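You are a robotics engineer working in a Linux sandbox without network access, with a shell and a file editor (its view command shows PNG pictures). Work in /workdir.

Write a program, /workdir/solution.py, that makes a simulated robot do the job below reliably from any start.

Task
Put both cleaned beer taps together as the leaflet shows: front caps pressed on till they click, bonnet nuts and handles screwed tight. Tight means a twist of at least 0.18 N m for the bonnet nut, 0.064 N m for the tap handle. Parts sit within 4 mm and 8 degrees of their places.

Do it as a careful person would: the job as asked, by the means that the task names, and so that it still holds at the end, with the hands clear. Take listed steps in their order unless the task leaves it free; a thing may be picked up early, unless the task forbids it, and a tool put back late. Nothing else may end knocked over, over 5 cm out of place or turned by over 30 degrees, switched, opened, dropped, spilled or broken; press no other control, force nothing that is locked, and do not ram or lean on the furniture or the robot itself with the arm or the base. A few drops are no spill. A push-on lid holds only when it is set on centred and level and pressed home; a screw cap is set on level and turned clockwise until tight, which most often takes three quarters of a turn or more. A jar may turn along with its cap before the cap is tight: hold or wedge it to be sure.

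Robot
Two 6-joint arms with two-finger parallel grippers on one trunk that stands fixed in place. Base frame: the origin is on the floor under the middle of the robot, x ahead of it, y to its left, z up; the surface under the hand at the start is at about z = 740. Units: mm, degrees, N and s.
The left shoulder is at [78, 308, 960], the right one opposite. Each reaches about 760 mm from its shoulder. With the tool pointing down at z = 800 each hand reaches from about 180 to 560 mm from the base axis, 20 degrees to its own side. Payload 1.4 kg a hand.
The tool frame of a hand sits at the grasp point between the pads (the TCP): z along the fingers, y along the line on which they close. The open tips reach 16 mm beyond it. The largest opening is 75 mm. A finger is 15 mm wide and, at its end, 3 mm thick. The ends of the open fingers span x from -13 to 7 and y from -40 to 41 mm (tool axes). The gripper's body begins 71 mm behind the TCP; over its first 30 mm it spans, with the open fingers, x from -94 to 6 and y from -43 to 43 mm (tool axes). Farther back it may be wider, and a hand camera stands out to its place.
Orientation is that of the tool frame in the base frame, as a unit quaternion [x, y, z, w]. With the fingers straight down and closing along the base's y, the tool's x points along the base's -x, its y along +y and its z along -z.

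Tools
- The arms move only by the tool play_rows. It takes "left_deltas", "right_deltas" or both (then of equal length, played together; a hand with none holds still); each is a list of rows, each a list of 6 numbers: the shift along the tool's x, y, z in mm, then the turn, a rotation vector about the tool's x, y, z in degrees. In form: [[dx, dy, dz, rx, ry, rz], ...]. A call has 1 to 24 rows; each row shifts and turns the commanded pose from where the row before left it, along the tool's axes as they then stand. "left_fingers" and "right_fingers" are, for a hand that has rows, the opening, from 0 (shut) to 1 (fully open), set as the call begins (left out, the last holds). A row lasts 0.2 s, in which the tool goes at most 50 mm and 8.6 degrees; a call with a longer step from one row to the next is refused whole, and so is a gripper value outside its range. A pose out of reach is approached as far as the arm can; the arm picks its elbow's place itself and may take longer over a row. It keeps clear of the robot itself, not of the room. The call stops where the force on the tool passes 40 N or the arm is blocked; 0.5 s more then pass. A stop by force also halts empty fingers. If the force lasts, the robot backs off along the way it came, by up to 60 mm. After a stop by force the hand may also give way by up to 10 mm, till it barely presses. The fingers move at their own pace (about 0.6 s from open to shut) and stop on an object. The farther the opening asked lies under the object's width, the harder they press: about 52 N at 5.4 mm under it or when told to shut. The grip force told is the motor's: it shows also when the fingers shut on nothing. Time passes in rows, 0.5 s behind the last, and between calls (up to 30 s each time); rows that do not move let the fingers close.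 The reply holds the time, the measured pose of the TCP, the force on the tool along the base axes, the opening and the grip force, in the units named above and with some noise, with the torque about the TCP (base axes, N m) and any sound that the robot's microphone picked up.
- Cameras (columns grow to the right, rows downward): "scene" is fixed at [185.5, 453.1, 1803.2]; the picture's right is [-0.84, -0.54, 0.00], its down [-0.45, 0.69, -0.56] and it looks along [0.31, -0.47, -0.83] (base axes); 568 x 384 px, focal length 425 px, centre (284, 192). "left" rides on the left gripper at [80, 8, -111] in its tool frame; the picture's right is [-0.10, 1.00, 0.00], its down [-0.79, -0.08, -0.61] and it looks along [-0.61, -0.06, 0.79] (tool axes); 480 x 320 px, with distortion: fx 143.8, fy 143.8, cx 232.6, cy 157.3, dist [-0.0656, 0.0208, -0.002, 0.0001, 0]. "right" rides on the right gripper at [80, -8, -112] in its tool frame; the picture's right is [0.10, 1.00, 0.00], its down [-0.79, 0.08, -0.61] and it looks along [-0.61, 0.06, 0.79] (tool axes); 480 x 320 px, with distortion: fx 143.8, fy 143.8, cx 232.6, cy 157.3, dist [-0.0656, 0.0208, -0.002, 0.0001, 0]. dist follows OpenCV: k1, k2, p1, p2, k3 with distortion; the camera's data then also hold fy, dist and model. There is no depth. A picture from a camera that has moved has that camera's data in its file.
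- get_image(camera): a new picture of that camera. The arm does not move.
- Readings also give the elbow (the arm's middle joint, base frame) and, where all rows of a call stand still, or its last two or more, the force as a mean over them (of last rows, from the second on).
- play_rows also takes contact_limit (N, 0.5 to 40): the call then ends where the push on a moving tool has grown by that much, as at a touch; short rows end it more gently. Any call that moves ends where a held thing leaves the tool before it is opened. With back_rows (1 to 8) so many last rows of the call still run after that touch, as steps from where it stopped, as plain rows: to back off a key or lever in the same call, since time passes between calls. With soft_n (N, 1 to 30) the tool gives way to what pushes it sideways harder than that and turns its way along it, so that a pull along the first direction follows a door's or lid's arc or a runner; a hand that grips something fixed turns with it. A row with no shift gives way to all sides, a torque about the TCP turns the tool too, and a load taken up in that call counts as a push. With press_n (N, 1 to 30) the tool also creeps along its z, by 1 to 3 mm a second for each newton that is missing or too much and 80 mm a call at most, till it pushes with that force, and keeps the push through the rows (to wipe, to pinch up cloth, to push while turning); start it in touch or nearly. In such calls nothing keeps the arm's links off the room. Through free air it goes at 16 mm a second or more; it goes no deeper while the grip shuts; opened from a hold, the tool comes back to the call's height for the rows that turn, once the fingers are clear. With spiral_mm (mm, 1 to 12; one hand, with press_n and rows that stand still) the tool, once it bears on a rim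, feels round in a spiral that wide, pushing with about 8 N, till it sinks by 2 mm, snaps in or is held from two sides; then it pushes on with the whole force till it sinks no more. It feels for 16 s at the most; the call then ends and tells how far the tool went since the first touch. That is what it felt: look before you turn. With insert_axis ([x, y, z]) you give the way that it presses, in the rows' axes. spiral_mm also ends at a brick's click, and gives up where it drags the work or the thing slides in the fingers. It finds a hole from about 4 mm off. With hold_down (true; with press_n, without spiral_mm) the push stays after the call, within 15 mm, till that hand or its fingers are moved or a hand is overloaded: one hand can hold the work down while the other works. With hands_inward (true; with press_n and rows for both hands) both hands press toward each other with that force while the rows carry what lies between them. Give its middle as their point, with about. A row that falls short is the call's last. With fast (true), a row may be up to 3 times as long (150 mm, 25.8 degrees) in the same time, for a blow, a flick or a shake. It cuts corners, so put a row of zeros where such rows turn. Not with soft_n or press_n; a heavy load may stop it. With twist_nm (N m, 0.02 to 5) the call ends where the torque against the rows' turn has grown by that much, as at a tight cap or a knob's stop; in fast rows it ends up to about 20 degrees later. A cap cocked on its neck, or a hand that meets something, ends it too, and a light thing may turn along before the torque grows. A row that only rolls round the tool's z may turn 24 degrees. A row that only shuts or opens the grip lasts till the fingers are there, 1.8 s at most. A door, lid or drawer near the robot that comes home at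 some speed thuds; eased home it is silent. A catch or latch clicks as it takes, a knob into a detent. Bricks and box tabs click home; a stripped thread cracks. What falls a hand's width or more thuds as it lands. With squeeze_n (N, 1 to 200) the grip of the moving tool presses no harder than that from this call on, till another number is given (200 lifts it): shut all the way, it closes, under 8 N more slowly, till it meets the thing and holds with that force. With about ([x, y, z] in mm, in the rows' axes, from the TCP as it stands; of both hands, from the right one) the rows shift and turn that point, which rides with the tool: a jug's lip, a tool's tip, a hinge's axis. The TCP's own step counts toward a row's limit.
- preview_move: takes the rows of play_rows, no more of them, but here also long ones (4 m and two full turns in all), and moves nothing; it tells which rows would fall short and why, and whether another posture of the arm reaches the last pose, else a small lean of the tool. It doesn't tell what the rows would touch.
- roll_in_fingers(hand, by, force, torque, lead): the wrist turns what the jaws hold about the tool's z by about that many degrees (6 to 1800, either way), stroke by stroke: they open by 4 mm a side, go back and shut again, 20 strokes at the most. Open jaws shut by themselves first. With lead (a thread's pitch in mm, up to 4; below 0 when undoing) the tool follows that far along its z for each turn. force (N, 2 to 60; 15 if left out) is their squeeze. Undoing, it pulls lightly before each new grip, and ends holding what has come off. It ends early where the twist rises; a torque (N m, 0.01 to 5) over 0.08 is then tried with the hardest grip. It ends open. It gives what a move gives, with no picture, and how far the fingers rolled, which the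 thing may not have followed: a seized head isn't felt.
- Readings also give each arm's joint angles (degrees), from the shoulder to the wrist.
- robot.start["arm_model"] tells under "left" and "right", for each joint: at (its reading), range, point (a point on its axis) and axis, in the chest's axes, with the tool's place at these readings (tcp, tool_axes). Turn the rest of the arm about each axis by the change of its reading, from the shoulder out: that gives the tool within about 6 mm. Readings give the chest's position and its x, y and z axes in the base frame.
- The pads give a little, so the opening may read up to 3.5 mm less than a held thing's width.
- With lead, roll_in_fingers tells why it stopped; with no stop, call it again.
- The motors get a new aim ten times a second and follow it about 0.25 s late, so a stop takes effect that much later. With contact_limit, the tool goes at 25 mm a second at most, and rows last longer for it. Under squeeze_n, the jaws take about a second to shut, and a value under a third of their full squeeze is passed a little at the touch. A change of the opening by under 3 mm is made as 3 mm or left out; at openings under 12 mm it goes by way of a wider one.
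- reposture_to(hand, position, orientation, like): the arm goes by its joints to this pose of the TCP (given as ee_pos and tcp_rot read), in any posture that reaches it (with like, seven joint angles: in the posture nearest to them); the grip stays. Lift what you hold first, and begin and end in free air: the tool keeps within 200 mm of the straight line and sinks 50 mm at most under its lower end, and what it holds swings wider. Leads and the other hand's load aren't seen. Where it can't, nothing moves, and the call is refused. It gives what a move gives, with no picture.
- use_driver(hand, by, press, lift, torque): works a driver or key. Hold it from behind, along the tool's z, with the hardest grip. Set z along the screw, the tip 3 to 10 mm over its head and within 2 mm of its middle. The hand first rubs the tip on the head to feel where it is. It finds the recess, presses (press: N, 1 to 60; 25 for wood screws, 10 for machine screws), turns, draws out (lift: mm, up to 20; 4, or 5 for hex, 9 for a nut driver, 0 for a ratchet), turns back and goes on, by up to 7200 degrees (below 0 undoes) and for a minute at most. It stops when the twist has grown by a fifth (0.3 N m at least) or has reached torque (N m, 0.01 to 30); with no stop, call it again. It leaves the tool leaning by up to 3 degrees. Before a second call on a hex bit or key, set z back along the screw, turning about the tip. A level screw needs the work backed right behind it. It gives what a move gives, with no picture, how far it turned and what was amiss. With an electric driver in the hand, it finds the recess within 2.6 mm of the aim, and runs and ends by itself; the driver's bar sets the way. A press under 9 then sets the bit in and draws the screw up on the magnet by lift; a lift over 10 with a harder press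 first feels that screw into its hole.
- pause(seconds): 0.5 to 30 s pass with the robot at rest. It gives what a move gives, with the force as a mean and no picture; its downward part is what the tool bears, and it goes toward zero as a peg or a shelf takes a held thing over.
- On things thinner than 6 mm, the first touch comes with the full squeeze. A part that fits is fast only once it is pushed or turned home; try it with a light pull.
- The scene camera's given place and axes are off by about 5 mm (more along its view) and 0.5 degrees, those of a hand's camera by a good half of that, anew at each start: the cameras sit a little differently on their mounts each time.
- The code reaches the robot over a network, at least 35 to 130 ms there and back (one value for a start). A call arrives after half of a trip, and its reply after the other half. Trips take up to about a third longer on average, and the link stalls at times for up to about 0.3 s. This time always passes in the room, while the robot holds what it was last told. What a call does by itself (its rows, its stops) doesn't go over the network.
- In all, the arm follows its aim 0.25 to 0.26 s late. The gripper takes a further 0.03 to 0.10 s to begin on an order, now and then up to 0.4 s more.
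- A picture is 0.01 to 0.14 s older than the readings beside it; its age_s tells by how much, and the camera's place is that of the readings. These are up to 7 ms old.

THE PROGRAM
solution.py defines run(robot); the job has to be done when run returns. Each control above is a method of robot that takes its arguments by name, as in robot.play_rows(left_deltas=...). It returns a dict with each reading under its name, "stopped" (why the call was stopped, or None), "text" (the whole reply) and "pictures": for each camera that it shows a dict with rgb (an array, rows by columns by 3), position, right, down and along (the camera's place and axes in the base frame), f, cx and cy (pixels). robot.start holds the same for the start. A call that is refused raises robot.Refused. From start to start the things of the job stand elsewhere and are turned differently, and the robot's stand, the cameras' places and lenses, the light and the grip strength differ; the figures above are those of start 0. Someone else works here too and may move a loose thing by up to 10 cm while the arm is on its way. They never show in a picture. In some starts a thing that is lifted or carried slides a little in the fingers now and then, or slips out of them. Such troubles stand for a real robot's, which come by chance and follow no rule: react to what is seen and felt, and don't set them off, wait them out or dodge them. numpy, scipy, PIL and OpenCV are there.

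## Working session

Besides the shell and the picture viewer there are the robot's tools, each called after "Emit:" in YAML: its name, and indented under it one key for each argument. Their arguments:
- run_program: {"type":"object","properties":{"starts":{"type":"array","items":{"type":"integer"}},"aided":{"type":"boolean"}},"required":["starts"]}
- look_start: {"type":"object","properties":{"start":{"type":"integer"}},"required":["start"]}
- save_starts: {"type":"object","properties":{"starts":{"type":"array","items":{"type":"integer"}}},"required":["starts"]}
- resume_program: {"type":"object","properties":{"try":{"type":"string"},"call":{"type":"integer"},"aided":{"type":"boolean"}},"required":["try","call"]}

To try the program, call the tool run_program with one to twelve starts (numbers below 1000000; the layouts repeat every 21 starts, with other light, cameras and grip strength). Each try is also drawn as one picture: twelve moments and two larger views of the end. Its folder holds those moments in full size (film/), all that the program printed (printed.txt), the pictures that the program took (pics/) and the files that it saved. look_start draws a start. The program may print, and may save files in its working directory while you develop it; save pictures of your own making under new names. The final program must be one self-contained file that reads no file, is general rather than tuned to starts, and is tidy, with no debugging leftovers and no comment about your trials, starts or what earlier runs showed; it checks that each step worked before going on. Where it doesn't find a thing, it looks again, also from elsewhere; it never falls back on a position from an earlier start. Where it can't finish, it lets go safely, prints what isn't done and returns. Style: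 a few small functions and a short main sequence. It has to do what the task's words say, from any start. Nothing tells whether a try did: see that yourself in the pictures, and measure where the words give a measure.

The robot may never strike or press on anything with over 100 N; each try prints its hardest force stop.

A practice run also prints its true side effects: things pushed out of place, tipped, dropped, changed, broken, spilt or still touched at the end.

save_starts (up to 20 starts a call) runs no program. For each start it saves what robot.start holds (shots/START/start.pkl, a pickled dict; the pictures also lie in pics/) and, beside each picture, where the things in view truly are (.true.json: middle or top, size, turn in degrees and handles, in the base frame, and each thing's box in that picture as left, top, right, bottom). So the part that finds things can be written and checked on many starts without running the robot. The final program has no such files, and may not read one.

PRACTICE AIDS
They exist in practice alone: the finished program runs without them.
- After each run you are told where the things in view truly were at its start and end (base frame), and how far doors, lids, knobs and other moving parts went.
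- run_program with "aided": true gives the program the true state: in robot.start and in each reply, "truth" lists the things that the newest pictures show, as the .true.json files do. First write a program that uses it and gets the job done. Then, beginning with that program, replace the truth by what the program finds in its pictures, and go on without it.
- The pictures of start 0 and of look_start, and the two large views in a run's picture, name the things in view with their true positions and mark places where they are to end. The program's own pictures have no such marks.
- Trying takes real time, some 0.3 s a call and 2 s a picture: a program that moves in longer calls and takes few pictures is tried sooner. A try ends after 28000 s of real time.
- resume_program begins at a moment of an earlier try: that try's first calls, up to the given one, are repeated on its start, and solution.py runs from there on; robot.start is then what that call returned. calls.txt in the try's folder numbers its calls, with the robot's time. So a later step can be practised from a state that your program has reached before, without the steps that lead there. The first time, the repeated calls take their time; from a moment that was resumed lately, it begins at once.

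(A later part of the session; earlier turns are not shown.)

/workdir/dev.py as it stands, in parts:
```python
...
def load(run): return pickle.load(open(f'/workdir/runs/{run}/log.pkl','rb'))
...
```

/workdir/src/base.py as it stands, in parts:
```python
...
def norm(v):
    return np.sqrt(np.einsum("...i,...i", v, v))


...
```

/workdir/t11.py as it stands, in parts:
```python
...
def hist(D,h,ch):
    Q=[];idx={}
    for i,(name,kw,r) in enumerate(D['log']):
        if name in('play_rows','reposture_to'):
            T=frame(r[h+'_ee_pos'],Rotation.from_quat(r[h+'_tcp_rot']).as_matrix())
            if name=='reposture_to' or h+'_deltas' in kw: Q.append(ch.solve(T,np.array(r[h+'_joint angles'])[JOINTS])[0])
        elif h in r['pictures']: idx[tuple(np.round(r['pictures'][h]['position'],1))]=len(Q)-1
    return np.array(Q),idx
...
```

```bash
cd /workdir; export OMP_NUM_THREADS=1 OPENBLAS_NUM_THREADS=1; cat > t70.py <<'EOF'
"""parts that moved while no hand held anything of that kind"""
from dev import *
for d in sorted(sum([glob.glob(f'runs/{a}_*') for a in sys.argv[1:]],[])):
    D=load(d[5:]);O=D['O'];known={};hist=[];
    for n,name,kw,r in [(0,'',{},D['start'])]+D['log']:
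        if 'left_ee_pos' in r: hist.append((n,r['left_ee_pos']-O,r['right_ee_pos']-O,r['left_gripper_width'],r['right_gripper_width'],r['time_s']))
        if name not in('get_image','') : continue
        by={}
        for t in r.get('truth',[]):
            if 'centre' in t and any(w in t['name'] for w in ('piston','cap','lever','washer','nut','collar','handle','badge')): by.setdefault(t['name'],[]).append(t['centre']-O)
        for k,cs in by.items():
            old=known.setdefault(k,[])
            for c in cs:
                ds=[np.linalg.norm(c-o[0]) for o in old]
                if ds and min(ds)<4: old[int(np.argmin(ds))][1]=n;continue
                if (len(old)<2 and 'badge' not in k and (not ds or min(ds)>110 or len(cs)==2)) or not old: old.append([c,n]);continue
                i=int(np.argmin(ds));o=old[i];H=[h for h in hist if h[0]>=o[1]-1]
                near=min(np.linalg.norm(h[j]-o[0]) for h in H for j in(1,2))
                if near>32 and o[0][2]<70 and c[2]<70: print(d[5:],k,o[0].round(),'->',c.round(),'calls',o[1],n,'t',H[0][5],H[-1][5],'nearest tcp',near.round())
                old[i]=[c,n]
EOF
python3 t70.py 029 030 031
```

```text
029_start101 front cap [-124.  266.   23.] -> [-69. 238.  24.] calls 74 81 t 123.4 140.4 nearest tcp 43.0
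029_start89 brass collar [-126.   16.    6.] -> [-141.   12.    6.] calls 743 749 t 1005.2 1018.2 nearest tcp 207.0
030_start106 bonnet nut [ -59. -309.   21.] -> [-108. -264.   21.] calls 762 767 t 1218.9 1229.4 nearest tcp 80.0
030_start111 ball washer [-120. -106.    6.] -> [-160.    1.   36.] calls 233 237 t 371.1 380.9 nearest tcp 121.0
030_start111 ball washer [-160.    1.   36.] -> [-120. -106.    6.] calls 237 237 t 380.9 380.9 nearest tcp 32.0
030_start111 ball washer [-120. -106.    6.] -> [-163.    1.   12.] calls 237 239 t 380.9 383.6 nearest tcp 113.0
030_start111 ball washer [-120. -106.    6.] -> [-159.   -2.    6.] calls 239 246 t 383.6 394.1 nearest tcp 104.0
030_start111 ball washer [-159.   -2.    6.] -> [-120. -106.    6.] calls 246 246 t 394.1 394.1 nearest tcp 69.0
030_start111 ball washer [-120. -106.    6.] -> [-159.   -2.    6.] calls 246 248 t 394.1 398.4 nearest tcp 74.0
030_start111 ball washer [-159.   -2.    6.] -> [-120. -106.    6.] calls 248 248 t 398.4 398.4 nearest tcp 97.0
030_start111 ball washer [-120. -106.    6.] -> [-159.   -2.    6.] calls 248 250 t 398.4 401.3 nearest tcp 74.0
030_start111 ball washer [-159.   -2.    6.] -> [-120. -106.    6.] calls 250 250 t 401.3 401.3 nearest tcp 60.0
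030_start111 ball washer [-120. -106.    6.] -> [-159.   -2.    6.] calls 250 253 t 401.3 405.7 nearest tcp 103.0
030_start111 ball washer [-159.   -2.    6.] -> [-120. -106.    6.] calls 253 253 t 405.7 405.7 nearest tcp 84.0
030_start111 ball washer [-120. -106.    6.] -> [-159.   -2.    6.] calls 253 256 t 405.7 408.9 nearest tcp 117.0
030_start111 ball washer [-159.   -2.    6.] -> [-120. -106.    6.] calls 256 256 t 408.9 408.9 nearest tcp 56.0
030_start111 ball washer [-120. -106.    6.] -> [-159.   -2.    6.] calls 256 258 t 408.9 410.8 nearest tcp 108.0
030_start111 ball washer [-159.   -2.    6.] -> [-120. -106.    6.] calls 258 258 t 410.8 410.8 nearest tcp 35.0
030_start111 ball washer [-120. -106.    6.] -> [-159.   -2.    6.] calls 258 263 t 410.8 415.3 nearest tcp 107.0
030_start111 ball washer [-159.   -2.    6.] -> [-120. -106.    6.] calls 263 263 t 415.3 415.3 nearest tcp 32.0
030_start111 tap handle [  12. -269.   21.] -> [-132.  -69.   11.] calls 605 611 t 926.7 939.5 nearest tcp 357.0
030_start111 tap handle [-132.  -69.   11.] -> [  12. -269.   21.] calls 611 611 t 939.5 939.5 nearest tcp 245.0
030_start111 tap handle [  12. -269.   21.] -> [-132.  -69.   11.] calls 611 614 t 939.5 948.1 nearest tcp 357.0
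030_start111 tap handle [-132.  -69.   11.] -> [  12. -269.   21.] calls 614 614 t 948.1 948.1 nearest tcp 328.0
030_start111 tap handle [  12. -269.   21.] -> [-132.  -69.   11.] calls 614 616 t 948.1 951.2 nearest tcp 440.0
030_start111 tap handle [-132.  -69.   11.] -> [  12. -269.   21.] calls 616 616 t 951.2 951.2 nearest tcp 362.0
030_start111 tap handle [  12. -269.   21.] -> [-132.  -69.   11.] calls 616 618 t 951.2 954.8 nearest tcp 406.0
030_start111 tap handle [-132.  -69.   11.] -> [  12. -269.   21.] calls 618 618 t 954.8 954.8 nearest tcp 303.0
030_start111 tap handle [  12. -269.   21.] -> [-132.  -69.   11.] calls 618 623 t 954.8 962.0 nearest tcp 406.0
030_start111 tap handle [-132.  -69.   11.] -> [  12. -269.   21.] calls 623 623 t 962.0 962.0 nearest tcp 523.0
030_start111 tap handle [  12. -269.   21.] -> [-132.  -69.   11.] calls 623 625 t 962.0 965.3 nearest tcp 448.0
030_start111 tap handle [-132.  -69.   11.] -> [  12. -269.   21.] calls 625 625 t 965.3 965.3 nearest tcp 523.0
030_start111 tap handle [  12. -269.   21.] -> [-132.  -69.   11.] calls 625 627 t 965.3 968.2 nearest tcp 448.0
030_start111 tap handle [-132.  -69.   11.] -> [  12. -269.   21.] calls 627 627 t 968.2 968.2 nearest tcp 509.0
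030_start111 tap handle [  12. -269.   21.] -> [-132.  -69.   11.] calls 627 629 t 968.2 970.4 nearest tcp 448.0
030_start111 tap handle [-132.  -69.   11.] -> [  12. -269.   21.] calls 629 629 t 970.4 970.4 nearest tcp 402.0
030_start111 tap handle [  12. -269.   21.] -> [-132.  -69.   11.] calls 629 631 t 970.4 974.0 nearest tcp 448.0
030_start111 tap handle [-132.  -69.   11.] -> [  12. -269.   21.] calls 631 631 t 974.0 974.0 nearest tcp 347.0
030_start111 tap handle [  12. -269.   21.] -> [-132.  -69.   11.] calls 631 633 t 974.0 976.9 nearest tcp 448.0
030_start111 tap handle [-132.  -69.   11.] -> [  12. -269.   21.] calls 633 633 t 976.9 976.9 nearest tcp 341.0
030_start111 tap handle [  12. -269.   21.] -> [-132.  -69.   11.] calls 633 635 t 976.9 980.4 nearest tcp 430.0
030_start111 tap handle [-132.  -69.   11.] -> [  12. -269.   21.] calls 635 635 t 980.4 980.4 nearest tcp 233.0
030_start111 tap handle [  12. -269.   21.] -> [-132.  -69.   11.] calls 635 639 t 980.4 988.6 nearest tcp 333.0
030_start111 tap handle [-132.  -69.   11.] -> [  12. -269.   21.] calls 639 639 t 988.6 988.6 nearest tcp 398.0
030_start111 tap handle [  12. -269.   21.] -> [-132.  -69.   11.] calls 639 641 t 988.6 991.1 nearest tcp 277.0
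030_start111 tap handle [-132.  -69.   11.] -> [  12. -269.   21.] calls 641 641 t 991.1 991.1 nearest tcp 392.0
030_start111 tap handle [  12. -269.   21.] -> [-132.  -69.   11.] calls 641 643 t 991.1 994.1 nearest tcp 178.0
030_start111 tap handle [-132.  -69.   11.] -> [  12. -269.   21.] calls 643 643 t 994.1 994.1 nearest tcp 387.0
030_start111 tap handle [  12. -269.   21.] -> [-132.  -69.   11.] calls 643 645 t 994.1 996.8 nearest tcp 108.0
030_start111 tap handle [-132.  -69.   11.] -> [  12. -269.   21.] calls 645 645 t 996.8 996.8 nearest tcp 288.0
030_start111 tap handle [  12. -269.   21.] -> [-132.  -69.   11.] calls 645 647 t 996.8 999.1 nearest tcp 108.0
030_start111 tap handle [-132.  -69.   11.] -> [  12. -269.   21.] calls 647 647 t 999.1 999.1 nearest tcp 239.0
030_start111 tap handle [  12. -269.   21.] -> [-132.  -69.   11.] calls 647 649 t 999.1 1004.4 nearest tcp 141.0
030_start111 tap handle [-132.  -69.   11.] -> [  12. -269.   21.] calls 649 649 t 1004.4 1004.4 nearest tcp 275.0
030_start111 tap handle [  12. -269.   21.] -> [-132.  -69.   11.] calls 649 651 t 1004.4 1009.6 nearest tcp 163.0
030_start111 tap handle [-132.  -69.   11.] -> [  12. -269.   21.] calls 651 651 t 1009.6 1009.6 nearest tcp 162.0
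030_start111 tap handle [  12. -269.   21.] -> [-132.  -69.   11.] calls 651 653 t 1009.6 1025.7 nearest tcp 235.0
030_start111 tap handle [-132.  -69.   11.] -> [  12. -269.   21.] calls 653 653 t 1025.7 1025.7 nearest tcp 57.0
030_start111 tap handle [  12. -269.   21.] -> [-132.  -69.   11.] calls 653 655 t 1025.7 1029.2 nearest tcp 260.0
030_start111 tap handle [-132.  -69.   11.] -> [  12. -269.   21.] calls 655 655 t 1029.2 1029.2 nearest tcp 98.0
030_start111 tap handle [  12. -269.   21.] -> [-132.  -69.   11.] calls 655 657 t 1029.2 1032.8 nearest tcp 242.0
030_start111 tap handle [-132.  -69.   11.] -> [  12. -269.   21.] calls 657 657 t 1032.8 1032.8 nearest tcp 56.0
030_start111 tap handle [  12. -269.   21.] -> [-132.  -69.   11.] calls 657 663 t 1032.8 1048.2 nearest tcp 242.0
030_start111 tap handle [-132.  -69.   11.] -> [  12. -269.   21.] calls 663 663 t 1048.2 1048.2 nearest tcp 74.0
030_start111 tap handle [  12. -269.   21.] -> [-132.  -69.   11.] calls 663 665 t 1048.2 1050.3 nearest tcp 239.0
030_start111 tap handle [-132.  -69.   11.] -> [  12. -269.   21.] calls 665 665 t 1050.3 1050.3 nearest tcp 51.0
030_start111 tap handle [  12. -269.   21.] -> [-132.  -69.   11.] calls 665 676 t 1050.3 1062.2 nearest tcp 238.0
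030_start111 tap handle [-132.  -69.   11.] -> [  12. -269.   21.] calls 676 676 t 1062.2 1062.2 nearest tcp 36.0
030_start111 tap handle [  12. -269.   21.] -> [-133.  -68.   11.] calls 676 686 t 1062.2 1072.7 nearest tcp 234.0
030_start111 tap handle [-133.  -68.   11.] -> [  12. -269.   21.] calls 686 686 t 1072.7 1072.7 nearest tcp 32.0
030_start111 front cap [-128. -258.   23.] -> [-127. -277.   23.] calls 892 895 t 1373.7 1375.9 nearest tcp 35.0
030_start111 tap handle [  12. -269.   21.] -> [  14. -262.   21.] calls 1706 1715 t 2629.3 2642.7 nearest tcp 33.0
030_start113 front cap [-54. 239.  23.] -> [-27. 226.  24.] calls 104 106 t 180.0 185.6 nearest tcp 53.0
030_start113 front cap [ -94. -256.   23.] -> [ -98. -286.   23.] calls 676 680 t 1093.0 1096.5 nearest tcp 64.0
030_start114 ball washer [-46.  58.   6.] -> [-207.   56.   35.] calls 53 53 t 108.1 108.1 nearest tcp 167.0
030_start114 ball washer [-46.  58.   6.] -> [-205.   61.   13.] calls 55 55 t 110.7 110.7 nearest tcp 161.0
030_start114 ball washer [-46.  58.   6.] -> [-204.   63.    8.] calls 64 64 t 127.7 127.7 nearest tcp 335.0
030_start114 ball washer [-204.   63.    8.] -> [-46.  58.   6.] calls 64 66 t 127.7 129.8 nearest tcp 306.0
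030_start114 ball washer [-46.  58.   6.] -> [-204.   63.    8.] calls 66 66 t 129.8 129.8 nearest tcp 320.0
030_start114 ball washer [-204.   63.    8.] -> [-46.  58.   6.] calls 66 69 t 129.8 132.9 nearest tcp 304.0
030_start114 ball washer [-46.  58.   6.] -> [-204.   63.    8.] calls 69 69 t 132.9 132.9 nearest tcp 319.0
030_start114 ball washer [-204.   63.    8.] -> [-46.  58.   6.] calls 69 74 t 132.9 137.5 nearest tcp 303.0
030_start114 ball washer [-46.  58.   6.] -> [-204.   63.    8.] calls 74 74 t 137.5 137.5 nearest tcp 318.0
030_start114 ball washer [-204.   63.    8.] -> [-46.  58.   6.] calls 74 78 t 137.5 144.5 nearest tcp 143.0
030_start114 ball washer [-46.  58.   6.] -> [-204.   63.    8.] calls 78 78 t 144.5 144.5 nearest tcp 96.0
030_start114 ball washer [-204.   63.    8.] -> [-46.  58.   6.] calls 78 81 t 144.5 147.3 nearest tcp 143.0
030_start114 ball washer [-46.  58.   6.] -> [-204.   63.    8.] calls 81 81 t 147.3 147.3 nearest tcp 93.0
030_start114 ball washer [-204.   63.    8.] -> [-46.  58.   6.] calls 81 85 t 147.3 150.9 nearest tcp 157.0
030_start114 ball washer [-46.  58.   6.] -> [-204.   63.    8.] calls 85 85 t 150.9 150.9 nearest tcp 93.0
030_start114 ball washer [-204.   63.    8.] -> [-46.  58.   6.] calls 85 90 t 150.9 163.6 nearest tcp 143.0
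030_start114 ball washer [-46.  58.   6.] -> [-204.   63.    8.] calls 90 90 t 163.6 163.6 nearest tcp 98.0
030_start114 ball washer [-204.   63.    8.] -> [-46.  58.   6.] calls 90 93 t 163.6 166.5 nearest tcp 143.0
030_start114 ball washer [-46.  58.   6.] -> [-204.   63.    8.] calls 93 93 t 166.5 166.5 nearest tcp 94.0
030_start114 ball washer [-204.   63.    8.] -> [-46.  58.   6.] calls 93 96 t 166.5 169.1 nearest tcp 159.0
030_start114 ball washer [-46.  58.   6.] -> [-204.   63.    8.] calls 96 96 t 169.1 169.1 nearest tcp 94.0
030_start114 ball washer [-204.   63.    8.] -> [-46.  58.   6.] calls 96 101 t 169.1 181.7 nearest tcp 139.0
030_start114 ball washer [-46.  58.   6.] -> [-204.   63.    8.] calls 101 101 t 181.7 181.7 nearest tcp 95.0
030_start114 ball washer [-204.   63.    8.] -> [-46.  58.   6.] calls 101 104 t 181.7 184.6 nearest tcp 139.0
030_start114 ball washer [-46.  58.   6.] -> [-204.   63.    8.] calls 104 104 t 184.6 184.6 nearest tcp 91.0
030_start114 ball washer [-204.   63.    8.] -> [-46.  58.   6.] calls 104 109 t 184.6 189.8 nearest tcp 156.0
030_start114 ball washer [-46.  58.   6.] -> [-204.   63.    8.] calls 109 109 t 189.8 189.8 nearest tcp 90.0
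030_start114 ball washer [-204.   63.    8.] -> [-46.  58.   6.] calls 109 112 t 189.8 192.2 nearest tcp 157.0
030_start114 ball washer [-46.  58.   6.] -> [-204.   63.    8.] calls 112 112 t 192.2 192.2 nearest tcp 90.0
030_start114 ball washer [-204.   63.    8.] -> [-46.  58.   6.] calls 112 117 t 192.2 204.8 nearest tcp 142.0
030_start114 ball washer [-46.  58.   6.] -> [-204.   63.    8.] calls 117 117 t 204.8 204.8 nearest tcp 96.0
030_start114 ball washer [-204.   63.    8.] -> [-46.  58.   6.] calls 117 120 t 204.8 207.7 nearest tcp 142.0
030_start114 ball washer [-46.  58.   6.] -> [-204.   63.    8.] calls 120 120 t 207.7 207.7 nearest tcp 92.0
030_start114 ball washer [-204.   63.    8.] -> [-46.  58.   6.] calls 120 126 t 207.7 213.6 nearest tcp 158.0
030_start114 ball washer [-46.  58.   6.] -> [-204.   63.    8.] calls 126 126 t 213.6 213.6 nearest tcp 93.0
030_start114 ball washer [-204.   63.    8.] -> [-46.  58.   6.] calls 126 131 t 213.6 226.2 nearest tcp 142.0
030_start114 ball washer [-46.  58.   6.] -> [-204.   63.    8.] calls 131 131 t 226.2 226.2 nearest tcp 96.0
030_start114 ball washer [-204.   63.    8.] -> [-46.  58.   6.] calls 131 134 t 226.2 229.1 nearest tcp 142.0
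030_start114 ball washer [-46.  58.   6.] -> [-204.   63.    8.] calls 134 134 t 229.1 229.1 nearest tcp 93.0
030_start114 ball washer [-204.   63.    8.] -> [-46.  58.   6.] calls 134 137 t 229.1 231.6 nearest tcp 159.0
030_start114 ball washer [-46.  58.   6.] -> [-204.   63.    8.] calls 137 137 t 231.6 231.6 nearest tcp 93.0
030_start114 ball washer [-204.   63.    8.] -> [-46.  58.   6.] calls 137 142 t 231.6 244.1 nearest tcp 145.0
030_start114 ball washer [-46.  58.   6.] -> [-204.   63.    8.] calls 142 142 t 244.1 244.1 nearest tcp 98.0
030_start114 ball washer [-204.   63.    8.] -> [-46.  58.   6.] calls 142 145 t 244.1 247.0 nearest tcp 145.0
030_start114 ball washer [-46.  58.   6.] -> [-204.   63.    8.] calls 145 145 t 247.0 247.0 nearest tcp 95.0
030_start114 ball washer [-204.   63.    8.] -> [-46.  58.   6.] calls 145 155 t 247.0 258.2 nearest tcp 159.0
030_start114 ball washer [-46.  58.   6.] -> [-204.   63.    8.] calls 155 155 t 258.2 258.2 nearest tcp 94.0
030_start114 ball washer [-204.   63.    8.] -> [-46.  58.   6.] calls 155 164 t 258.2 267.6 nearest tcp 159.0
030_start114 ball washer [-46.  58.   6.] -> [-204.   63.    8.] calls 164 164 t 267.6 267.6 nearest tcp 95.0
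030_start114 ball washer [-204.   63.    8.] -> [-46.  58.   6.] calls 164 178 t 267.6 290.1 nearest tcp 141.0
030_start114 ball washer [-46.  58.   6.] -> [-204.   63.    8.] calls 178 178 t 290.1 290.1 nearest tcp 94.0
030_start114 ball washer [-204.   63.    8.] -> [-46.  58.   6.] calls 178 181 t 290.1 292.9 nearest tcp 141.0
030_start114 ball washer [-46.  58.   6.] -> [-204.   63.    8.] calls 181 181 t 292.9 292.9 nearest tcp 88.0
030_start114 ball washer [-204.   63.    8.] -> [-46.  58.   6.] calls 181 183 t 292.9 294.6 nearest tcp 154.0
030_start114 ball washer [-46.  58.   6.] -> [-204.   63.    8.] calls 183 183 t 294.6 294.6 nearest tcp 90.0
030_start114 ball washer [-204.   63.    8.] -> [-46.  58.   6.] calls 183 188 t 294.6 309.1 nearest tcp 114.0
030_start114 ball washer [-46.  58.   6.] -> [-204.   63.    8.] calls 188 188 t 309.1 309.1 nearest tcp 161.0
030_start114 ball washer [-204.   63.    8.] -> [-46.  58.   6.] calls 188 190 t 309.1 311.5 nearest tcp 109.0
030_start114 ball washer [-46.  58.   6.] -> [-204.   63.    8.] calls 190 190 t 311.5 311.5 nearest tcp 158.0
030_start114 ball washer [-204.   63.    8.] -> [-46.  58.   6.] calls 190 201 t 311.5 331.3 nearest tcp 95.0
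030_start114 ball washer [-46.  58.   6.] -> [-204.   63.    8.] calls 201 201 t 331.3 331.3 nearest tcp 166.0
< truncated lines 136-391 >
...sher [-46.  58.   6.] -> [-204.   63.    8.] calls 674 674 t 1138.8 1138.8 nearest tcp 176.0
030_start114 ball washer [-204.   63.    8.] -> [-46.  58.   6.] calls 674 679 t 1138.8 1152.2 nearest tcp 46.0
030_start114 ball washer [-46.  58.   6.] -> [-204.   63.    8.] calls 679 679 t 1152.2 1152.2 nearest tcp 129.0
030_start114 ball washer [-204.   63.    8.] -> [-46.  58.   6.] calls 679 682 t 1152.2 1156.3 nearest tcp 46.0
030_start114 ball washer [-46.  58.   6.] -> [-204.   63.    8.] calls 682 682 t 1156.3 1156.3 nearest tcp 128.0
030_start114 ball washer [-204.   63.    8.] -> [-46.  58.   6.] calls 682 684 t 1156.3 1159.2 nearest tcp 36.0
030_start114 ball washer [-46.  58.   6.] -> [-204.   63.    8.] calls 684 684 t 1159.2 1159.2 nearest tcp 158.0
030_start114 ball washer [-204.   63.    8.] -> [-46.  58.   6.] calls 684 689 t 1159.2 1172.7 nearest tcp 36.0
030_start114 ball washer [-46.  58.   6.] -> [-204.   63.    8.] calls 689 689 t 1172.7 1172.7 nearest tcp 184.0
030_start114 ball washer [-204.   63.    8.] -> [-46.  58.   6.] calls 689 692 t 1172.7 1175.9 nearest tcp 34.0
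030_start114 ball washer [-46.  58.   6.] -> [-204.   63.    8.] calls 692 692 t 1175.9 1175.9 nearest tcp 163.0
030_start114 ball washer [-46.  58.   6.] -> [-204.   63.    8.] calls 694 694 t 1177.8 1177.8 nearest tcp 161.0
030_start114 ball washer [-46.  58.   6.] -> [-204.   62.    9.] calls 697 697 t 1180.0 1180.0 nearest tcp 161.0
030_start114 ball washer [-46.  58.   6.] -> [-205.   57.   38.] calls 701 701 t 1191.5 1191.5 nearest tcp 165.0
030_start114 ball washer [-46.  58.   6.] -> [-206.   60.   13.] calls 704 704 t 1194.8 1194.8 nearest tcp 160.0
030_start114 ball washer [-46.  58.   6.] -> [-205.   56.    6.] calls 713 713 t 1216.2 1216.2 nearest tcp 129.0
030_start114 ball washer [-205.   56.    6.] -> [-46.  58.   6.] calls 713 715 t 1216.2 1219.8 nearest tcp 44.0
030_start114 ball washer [-46.  58.   6.] -> [-205.   56.    6.] calls 715 715 t 1219.8 1219.8 nearest tcp 128.0
030_start114 ball washer [-205.   56.    6.] -> [-46.  58.   6.] calls 715 717 t 1219.8 1222.7 nearest tcp 40.0
030_start114 ball washer [-46.  58.   6.] -> [-205.   56.    6.] calls 717 717 t 1222.7 1222.7 nearest tcp 158.0
030_start114 ball washer [-205.   56.    6.] -> [-46.  58.   6.] calls 717 722 t 1222.7 1236.1 nearest tcp 40.0
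030_start114 ball washer [-46.  58.   6.] -> [-205.   56.    6.] calls 722 722 t 1236.1 1236.1 nearest tcp 182.0
030_start114 ball washer [-46.  58.   6.] -> [-205.   56.    6.] calls 724 724 t 1238.2 1238.2 nearest tcp 160.0
030_start114 ball washer [-46.  58.   6.] -> [-205.   56.    6.] calls 727 727 t 1241.2 1241.2 nearest tcp 159.0
030_start114 ball washer [-46.  58.   6.] -> [-206.   55.    6.] calls 730 730 t 1243.4 1243.4 nearest tcp 158.0
030_start123 front cap [-129. -333.   23.] -> [-162.  -56.   42.] calls 117 121 t 209.2 222.6 nearest tcp 286.0
030_start123 front cap [-129. -333.   23.] -> [-157.  -61.   24.] calls 121 123 t 222.6 225.2 nearest tcp 279.0
030_start123 front cap [-129. -333.   23.] -> [-163.  -59.   13.] calls 123 133 t 225.2 246.9 nearest tcp 279.0
030_start123 front cap [-163.  -59.   13.] -> [-129. -333.   23.] calls 133 133 t 246.9 246.9 nearest tcp 58.0
030_start123 front cap [-129. -333.   23.] -> [-163.  -59.   13.] calls 133 135 t 246.9 250.5 nearest tcp 296.0
030_start123 front cap [-163.  -59.   13.] -> [-129. -333.   23.] calls 135 135 t 250.5 250.5 nearest tcp 92.0
030_start123 front cap [-129. -333.   23.] -> [-163.  -59.   13.] calls 135 138 t 250.5 254.8 nearest tcp 311.0
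030_start123 front cap [-163.  -59.   13.] -> [-129. -333.   23.] calls 138 138 t 254.8 254.8 nearest tcp 57.0
030_start123 front cap [-129. -333.   23.] -> [-163.  -59.   13.] calls 138 141 t 254.8 259.0 nearest tcp 266.0
030_start123 front cap [-163.  -59.   13.] -> [-129. -333.   23.] calls 141 141 t 259.0 259.0 nearest tcp 72.0
030_start123 front cap [-129. -333.   23.] -> [-163.  -59.   13.] calls 141 143 t 259.0 261.2 nearest tcp 266.0
030_start123 front cap [-163.  -59.   13.] -> [-129. -333.   23.] calls 143 143 t 261.2 261.2 nearest tcp 42.0
030_start123 front cap [-129. -333.   23.] -> [-163.  -59.   13.] calls 143 145 t 261.2 263.4 nearest tcp 279.0
030_start123 front cap [-129. -333.   23.] -> [-162.  -58.   13.] calls 145 149 t 263.4 267.1 nearest tcp 279.0
030_start123 ball washer [-217.  252.    6.] -> [-193.   65.    6.] calls 231 235 t 402.3 409.7 nearest tcp 34.0
030_start124 ball washer [-198.   52.    6.] -> [-162.  119.   34.] calls 61 61 t 128.0 128.0 nearest tcp 90.0
030_start124 ball washer [-198.   52.    6.] -> [-160.  116.   13.] calls 63 63 t 130.4 130.4 nearest tcp 80.0
030_start124 ball washer [-198.   52.    6.] -> [-160.  118.    6.] calls 71 71 t 145.4 145.4 nearest tcp 302.0
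030_start124 ball washer [-160.  118.    6.] -> [-198.   52.    6.] calls 71 73 t 145.4 147.8 nearest tcp 237.0
030_start124 ball washer [-198.   52.    6.] -> [-160.  118.    6.] calls 73 73 t 147.8 147.8 nearest tcp 311.0
030_start124 ball washer [-160.  118.    6.] -> [-198.   52.    6.] calls 73 77 t 147.8 152.2 nearest tcp 238.0
030_start124 ball washer [-198.   52.    6.] -> [-160.  118.    6.] calls 77 77 t 152.2 152.2 nearest tcp 308.0
030_start124 ball washer [-160.  118.    6.] -> [-198.   52.    6.] calls 77 84 t 152.2 159.4 nearest tcp 236.0
030_start124 ball washer [-198.   52.    6.] -> [-160.  118.    6.] calls 84 84 t 159.4 159.4 nearest tcp 310.0
030_start124 ball washer [-160.  118.    6.] -> [-198.   52.    6.] calls 84 88 t 159.4 166.5 nearest tcp 128.0
030_start124 ball washer [-198.   52.    6.] -> [-160.  118.    6.] calls 88 88 t 166.5 166.5 nearest tcp 143.0
030_start124 ball washer [-160.  118.    6.] -> [-198.   52.    6.] calls 88 91 t 166.5 169.5 nearest tcp 128.0
030_start124 ball washer [-198.   52.    6.] -> [-160.  118.    6.] calls 91 91 t 169.5 169.5 nearest tcp 154.0
030_start124 ball washer [-160.  118.    6.] -> [-198.   52.    6.] calls 91 99 t 169.5 178.5 nearest tcp 137.0
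030_start124 ball washer [-198.   52.    6.] -> [-160.  118.    6.] calls 99 99 t 178.5 178.5 nearest tcp 158.0
030_start124 ball washer [-160.  118.    6.] -> [-198.   52.    6.] calls 99 101 t 178.5 179.9 nearest tcp 139.0
030_start124 ball washer [-198.   52.    6.] -> [-160.  118.    6.] calls 101 101 t 179.9 179.9 nearest tcp 157.0
030_start124 ball washer [-160.  118.    6.] -> [-198.   52.    6.] calls 101 106 t 179.9 193.3 nearest tcp 125.0
030_start124 ball washer [-198.   52.    6.] -> [-160.  118.    6.] calls 106 106 t 193.3 193.3 nearest tcp 140.0
030_start124 ball washer [-160.  118.    6.] -> [-198.   52.    6.] calls 106 109 t 193.3 196.5 nearest tcp 125.0
030_start124 ball washer [-198.   52.    6.] -> [-160.  118.    6.] calls 109 109 t 196.5 196.5 nearest tcp 156.0
030_start124 ball washer [-160.  118.    6.] -> [-198.   52.    6.] calls 109 114 t 196.5 201.5 nearest tcp 139.0
030_start124 ball washer [-198.   52.    6.] -> [-160.  118.    6.] calls 114 114 t 201.5 201.5 nearest tcp 158.0
030_start124 ball washer [-160.  118.    6.] -> [-198.   52.    6.] calls 114 122 t 201.5 218.7 nearest tcp 117.0
030_start124 ball washer [-198.   52.    6.] -> [-160.  118.    6.] calls 122 122 t 218.7 218.7 nearest tcp 131.0
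030_start124 ball washer [-160.  118.    6.] -> [-198.   52.    6.] calls 122 129 t 218.7 226.3 nearest tcp 117.0
030_start124 ball washer [-198.   52.    6.] -> [-160.  118.    6.] calls 129 129 t 226.3 226.3 nearest tcp 144.0
030_start124 ball washer [-160.  118.    6.] -> [-198.   52.    6.] calls 129 131 t 226.3 229.9 nearest tcp 128.0
030_start124 ball washer [-198.   52.    6.] -> [-160.  118.    6.] calls 131 131 t 229.9 229.9 nearest tcp 154.0
030_start124 ball washer [-160.  118.    6.] -> [-198.   52.    6.] calls 131 137 t 229.9 242.2 nearest tcp 125.0
030_start124 ball washer [-198.   52.    6.] -> [-160.  118.    6.] calls 137 137 t 242.2 242.2 nearest tcp 212.0
030_start124 ball washer [-160.  118.    6.] -> [-198.   52.    6.] calls 137 139 t 242.2 245.5 nearest tcp 139.0
030_start124 ball washer [-198.   52.    6.] -> [-160.  118.    6.] calls 139 139 t 245.5 245.5 nearest tcp 244.0
030_start124 ball washer [-160.  118.    6.] -> [-198.   52.    6.] calls 139 141 t 245.5 249.1 nearest tcp 167.0
030_start124 ball washer [-198.   52.    6.] -> [-160.  118.    6.] calls 141 141 t 249.1 249.1 nearest tcp 240.0
030_start124 ball washer [-160.  118.    6.] -> [-198.   52.    6.] calls 141 144 t 249.1 254.1 nearest tcp 149.0
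030_start124 ball washer [-198.   52.    6.] -> [-160.  118.    6.] calls 144 144 t 254.1 254.1 nearest tcp 217.0
030_start124 ball washer [-160.  118.    6.] -> [-198.   52.    6.] calls 144 146 t 254.1 256.4 nearest tcp 144.0
030_start124 ball washer [-198.   52.    6.] -> [-160.  118.    6.] calls 146 146 t 256.4 256.4 nearest tcp 217.0
030_start124 ball washer [-160.  118.    6.] -> [-198.   52.    6.] calls 146 149 t 256.4 259.8 nearest tcp 140.0
030_start124 ball washer [-198.   52.    6.] -> [-160.  118.    6.] calls 149 149 t 259.8 259.8 nearest tcp 215.0
030_start124 ball washer [-160.  118.    6.] -> [-198.   52.    6.] calls 149 155 t 259.8 265.8 nearest tcp 139.0
030_start124 ball washer [-198.   52.    6.] -> [-160.  118.    6.] calls 155 155 t 265.8 265.8 nearest tcp 214.0
030_start124 ball washer [-160.  118.    6.] -> [-198.   52.    6.] calls 155 159 t 265.8 272.1 nearest tcp 139.0
030_start124 ball washer [-198.   52.    6.] -> [-160.  118.    6.] calls 159 159 t 272.1 272.1 nearest tcp 166.0
030_start124 ball washer [-160.  118.    6.] -> [-198.   52.    6.] calls 159 162 t 272.1 275.1 nearest tcp 147.0
030_start124 ball washer [-198.   52.    6.] -> [-160.  118.    6.] calls 162 162 t 275.1 275.1 nearest tcp 178.0
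030_start124 ball washer [-160.  118.    6.] -> [-198.   52.    6.] calls 162 165 t 275.1 278.1 nearest tcp 157.0
030_start124 ball washer [-198.   52.    6.] -> [-160.  118.    6.] calls 165 165 t 278.1 278.1 nearest tcp 181.0
030_start124 ball washer [-160.  118.    6.] -> [-198.   52.    6.] calls 165 170 t 278.1 283.1 nearest tcp 160.0
030_start124 ball washer [-198.   52.    6.] -> [-160.  118.    6.] calls 170 170 t 283.1 283.1 nearest tcp 181.0
030_start124 ball washer [-160.  118.    6.] -> [-198.   52.    6.] calls 170 175 t 283.1 295.4 nearest tcp 141.0
030_start124 ball washer [-198.   52.    6.] -> [-160.  118.    6.] calls 175 175 t 295.4 295.4 nearest tcp 170.0
030_start124 ball washer [-160.  118.    6.] -> [-198.   52.    6.] calls 175 178 t 295.4 298.2 nearest tcp 153.0
030_start124 ball washer [-198.   52.    6.] -> [-160.  118.    6.] calls 178 178 t 298.2 298.2 nearest tcp 179.0
030_start124 ball washer [-160.  118.    6.] -> [-198.   52.    6.] calls 178 183 t 298.2 303.6 nearest tcp 159.0
030_start124 ball washer [-198.   52.    6.] -> [-160.  118.    6.] calls 183 183 t 303.6 303.6 nearest tcp 183.0
030_start124 ball washer [-160.  118.    6.] -> [-198.   52.    6.] calls 183 194 t 303.6 325.0 nearest tcp 162.0
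030_start124 ball washer [-198.   52.    6.] -> [-160.  118.    6.] calls 194 194 t 325.0 325.0 nearest tcp 186.0
030_start124 ball washer [-160.  118.    6.] -> [-198.   52.    6.] calls 194 197 t 325.0 330.4 nearest tcp 169.0
030_start124 ball washer [-198.   52.    6.] -> [-160.  118.    6.] calls 197 197 t 330.4 330.4 nearest tcp 348.0
030_start124 ball washer [-160.  118.    6.] -> [-198.   52.    6.] calls 197 200 t 330.4 334.1 nearest tcp 274.0
030_start124 ball washer [-198.   52.    6.] -> [-160.  118.    6.] calls 200 200 t 334.1 334.1 nearest tcp 347.0
030_start124 ball washer [-160.  118.    6.] -> [-198.   52.    6.] calls 200 202 t 334.1 336.1 nearest tcp 265.0
030_start124 ball washer [-198.   52.    6.] -> [-160.  118.    6.] calls 202 202 t 336.1 336.1 nearest tcp 339.0
030_start124 ball washer [-160.  118.    6.] -> [-198.   52.    6.] calls 202 205 t 336.1 338.5 nearest tcp 265.0
030_start124 ball washer [-198.   52.    6.] -> [-160.  118.    6.] calls 205 205 t 338.5 338.5 nearest tcp 339.0
030_start124 ball washer [-160.  118.    6.] -> [-198.   52.    6.] calls 205 208 t 338.5 345.1 nearest tcp 251.0
030_start124 ball washer [-198.   52.    6.] -> [-160.  118.    6.] calls 208 208 t 345.1 345.1 nearest tcp 271.0
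030_start124 ball washer [-160.  118.    6.] -> [-198.   52.    6.] calls 208 211 t 345.1 348.4 nearest tcp 230.0
030_start124 ball washer [-198.   52.    6.] -> [-160.  118.    6.] calls 211 211 t 348.4 348.4 nearest tcp 252.0
030_start124 ball washer [-160.  118.    6.] -> [-198.   52.    6.] calls 211 218 t 348.4 355.8 nearest tcp 230.0
030_start124 ball washer [-198.   52.    6.] -> [-160.  118.    6.] calls 218 218 t 355.8 355.8 nearest tcp 253.0
030_start124 ball washer [-160.  118.    6.] -> [-198.   52.    6.] calls 218 221 t 355.8 358.4 nearest tcp 231.0
030_start124 ball washer [-198.   52.    6.] -> [-160.  118.    6.] calls 221 221 t 358.4 358.4 nearest tcp 253.0
030_start124 ball washer [-160.  118.    6.] -> [-198.   52.    6.] calls 221 227 t 358.4 371.6 nearest tcp 222.0
030_start124 ball washer [-198.   52.    6.] -> [-160.  118.    6.] calls 227 227 t 371.6 371.6 nearest tcp 244.0
030_start124 ball washer [-160.  118.    6.] -> [-198.   52.    6.] calls 227 230 t 371.6 376.8 nearest tcp 36.0
030_start124 ball washer [-198.   52.    6.] -> [-160.  118.    6.] calls 230 230 t 376.8 376.8 nearest tcp 67.0
030_start124 ball washer [-160.  118.    6.] -> [-198.   52.    6.] calls 230 232 t 376.8 380.6 nearest tcp 36.0
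030_start124 ball washer [-198.   52.    6.] -> [-160.  118.    6.] calls 232 232 t 380.6 380.6 nearest tcp 110.0
030_start124 ball washer [-160.  118.    6.] -> [-198.   52.    6.] calls 232 234 t 380.6 383.9 nearest tcp 42.0
030_start124 ball washer [-198.   52.    6.] -> [-160.  118.    6.] calls 234 234 t 383.9 383.9 nearest tcp 101.0
030_start124 ball washer [-160.  118.    6.] -> [-198.   52.    6.] calls 234 239 t 383.9 398.4 nearest tcp 42.0
030_start124 ball washer [-198.   52.    6.] -> [-160.  118.    6.] calls 239 239 t 398.4 398.4 nearest tcp 81.0
030_start124 ball washer [-160.  118.    6.] -> [-198.   52.    6.] calls 239 242 t 398.4 401.4 nearest tcp 40.0
030_start124 ball washer [-198.   52.    6.] -> [-160.  118.    6.] calls 242 242 t 401.4 401.4 nearest tcp 85.0
030_start124 ball washer [-198.   52.    6.] -> [-160.  118.    6.] calls 246 246 t 405.8 405.8 nearest tcp 75.0
030_start124 ball washer [-198.   52.    6.] -> [-161.  119.    6.] calls 250 250 t 409.4 409.4 nearest tcp 74.0
030_start124 bonnet nut [ -63. -349.   21.] -> [ -18. -373.   21.] calls 700 703 t 1109.7 1113.1 nearest tcp 81.0
031_start111 front cap [-128. -258.   23.] -> [-127. -278.   23.] calls 343 349 t 549.5 555.3 nearest tcp 32.0
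031_start113 front cap [-54. 239.  23.] -> [-95. 232.  24.] calls 302 311 t 507.0 523.5 nearest tcp 281.0
```

```bash
cd /workdir; for k in "tap handle" "front cap" "ball washer" "bonnet nut" "brass collar" "ball lever" badge; do echo "$k:"; cat runs/030_*/dev.txt | awk -v k="$k" '/ #[0-9]+ /{on=index($0,"put_on")&&index($0,k)} on&&/  in \[/{sub(/.*in /,"");printf "%s ",$0} END{print ""}'; done; sed -n 100,114p runs/030_start111/dev.txt | cut -c1-170
```

```text
tap handle:
[0.7 -0.7 -0.9] [-0.7 0.7 -0.2] [1.9 1.1 -0.3] [2.3 -2.1 1.1] [-0.1 -1.3 2.6] [-1.9 1.5 0.5] [-0.3 -0.9 -0.9] [2.7 1.7 -0.0] [0.5 -0.7 0.1] [-0.8 -0.3 0.5] [0.0 0.4 -0.1] [-0.3 0.5 -1.2] [-0.7 -0.6 -0.5] [1.5 -0.5 -1.0] [-2.0 -0.3 0.6] [1.5 0.9 0.2] [-1.6 0.1 -0.2] [-0.1 0.2 -1.9] [0.7 -0.8 0.1] [-2.2 -0.0 0.5] [0.1 0.4 -0.4] [0.5 -0.1 2.1] 
front cap:
[-0.1 1.1 -0.1] [-0.1 0.1 -0.4] [-0.4 0.9 0.4] [-0.9 -0.9 0.7] [0.3 0.9 0.2] [0.0 -0.4 -0.4] [-2.2 2.6 0.5] [0.5 0.7 0.1] [0.3 1.4 -1.1] [0.6 -0.0 -0.1] [0.3 1.0 0.4] [-0.1 0.0 -0.1] [0.3 0.2 -0.4] [-1.3 1.2 0.1] [-1.4 -0.3 -1.1] [-2.1 0.3 0.5] [-0.9 -0.0 0.5] [0.6 1.4 -0.3] [0.5 -0.5 1.1] [1.6 0.5 0.1] [0.9 -1.0 0.2] [-0.1 0.0 0.4] [0.0 -0.8 0.1] 
ball washer:
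[-0.4 -0.6 -1.1] [0.1 1.0 0.0] [0.3 0.7 0.4] [0.9 0.4 -0.3] [-0.3 0.1 -0.9] [1.8 0.6 0.7] [-0.5 -0.1 0.6] [0.7 -2.2 -1.4] [0.9 -0.3 1.0] [0.4 -0.3 -1.3] [1.2 -0.7 -1.2] [1.3 -1.4 -1.1] [0.8 -0.2 -0.6] [0.2 0.1 0.8] [0.6 0.1 -0.9] [0.3 0.7 0.5] [1.0 0.3 -0.8] [0.7 0.1 0.1] [0.0 1.0 -0.2] [2.2 1.5 -1.0] [0.7 0.3 -0.2] [2.5 0.7 -1.2] 
bonnet nut:
[-1.8 0.0 0.6] [-1.1 1.1 -0.0] [-0.6 0.2 2.4] [-2.2 0.1 0.5] [-1.7 -1.4 0.5] [-2.3 -0.1 0.0] [-2.1 -1.5 0.5] [-1.1 1.8 0.5] [-1.7 -0.2 0.8] [-0.1 0.3 -0.2] [-1.0 -0.5 0.1] [-1.1 -0.9 0.2] [-1.4 0.9 0.0] [-1.7 0.0 0.4] [-1.2 0.9 0.8] [-1.8 0.3 0.7] [-0.1 0.0 2.4] [-0.9 -0.3 1.1] [-1.3 0.1 0.4] [-1.7 -1.2 0.3] [-2.2 1.0 0.9] [-2.6 -1.3 1.0] 
brass collar:
[-0.2 -0.6 0.9] [2.1 1.7 -0.6] [0.8 0.2 0.5] [1.2 0.2 -0.5] [1.8 0.7 -0.4] [0.5 -1.0 0.6] [0.7 -0.4 0.3] [1.4 0.0 0.6] [1.1 -0.2 -0.1] [0.9 1.0 -0.0] [-0.1 0.7 -0.1] [0.1 -0.4 -0.4] [0.2 -0.3 -0.3] [0.7 -1.6 -0.1] [-0.4 0.5 0.1] [0.2 0.2 -0.0] [0.9 1.2 -0.2] [1.4 -0.8 -0.5] [0.2 -1.0 -0.1] [1.3 0.5 -0.1] [1.8 -0.2 -0.3] 
ball lever:
[-1.3 -0.1 0.4] [-0.2 -0.6 -0.1] [0.4 -0.4 0.3] [0.0 0.5 -0.8] [0.7 0.8 0.6] [-0.3 0.8 -0.1] [0.3 -1.2 -0.7] [-0.7 -0.4 -0.1] [1.2 0.3 0.2] [-1.1 -0.5 0.9] [0.9 0.7 -0.4] [-0.0 1.0 -0.4] [-0.5 -1.0 0.0] [0.5 0.1 -0.1] [-0.8 1.2 -0.2] [-1.4 0.1 -1.0] [0.5 -0.2 0.6] [-0.1 0.3 -1.1] [-0.8 0.3 -0.9] [-0.1 0.2 -0.9] [-0.7 -0.7 -0.2] [0.4 -0.1 -0.3] [-1.8 -0.0 -0.4] 
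badge:
[0.8 0.4 0.1] [0.7 -0.2 -0.6] [-1.1 -0.1 -1.0] [1.3 0.4 1.6] [1.1 -1.1 -0.4] [1.0 -0.7 -1.1] [1.2 -0.4 -0.4] [1.1 0.2 -0.9] [0.7 0.1 0.6] [1.4 1.3 -0.3] [0.5 0.0 0.1] [1.1 -0.2 -0.2] [0.8 -0.6 0.2] [-0.0 -0.1 -1.6] [0.7 -0.4 -0.2] [0.9 0.4 -0.2] [0.7 -2.0 0.1] [0.8 1.6 -0.4] 
554 834s   grasp 18.2 [-186.5 219.9 11.9]
557 837s   picked [-185.3 219.3 6.0] T[-183 218 36]y106t0 Gerr [-0.3 -0.0 1.7 -0.2 -0.3 0.2]
566 847s   aim [0.2 0.6 0.6 0.3 0.5 0.7] 0.47 [-2.1 60.3 174.0] T[-3 60 174]y77t6 y-30p42r-0
569 858s   in [1.8 0.7 -0.4]
573 862s   check T[0 57 146]y76t0 0.59 [0.1 -0.0 0.2]
573 862s #8 put_on left tap handle
580 875s   inspect tap handle sure [24.6 303.2 21.5] [-1.00 -0.00 0.07] 0.61 T[25 303 21]y104t86
580 875s   plan 10.7 left w20 y-20p27r-10
592 890s   grasp 18.2 [47.2 303.2 23.8]
595 893s   picked [28.0 302.7 19.2] T[24 302 47]y102t86 Gerr [-0.2 -0.7 0.9 1.3 1.4 -0.2]
602 924s    OFF [1.7 -0.0 -4.2] tilt 2 0.48
605 927s    OFF [0.8 0.5 -3.9] tilt 2 0.51
605 927s   aim [-0.0 -0.0 -1.5 0.1 1.1 -0.2] 0.51 [-5.7 52.3 212.7] T[-8 50 215]y12t9 y38p66r1F
607 935s   in [-0.1 -1.3 2.6]
610 940s    ! play_rows None heard: thud, thud
```

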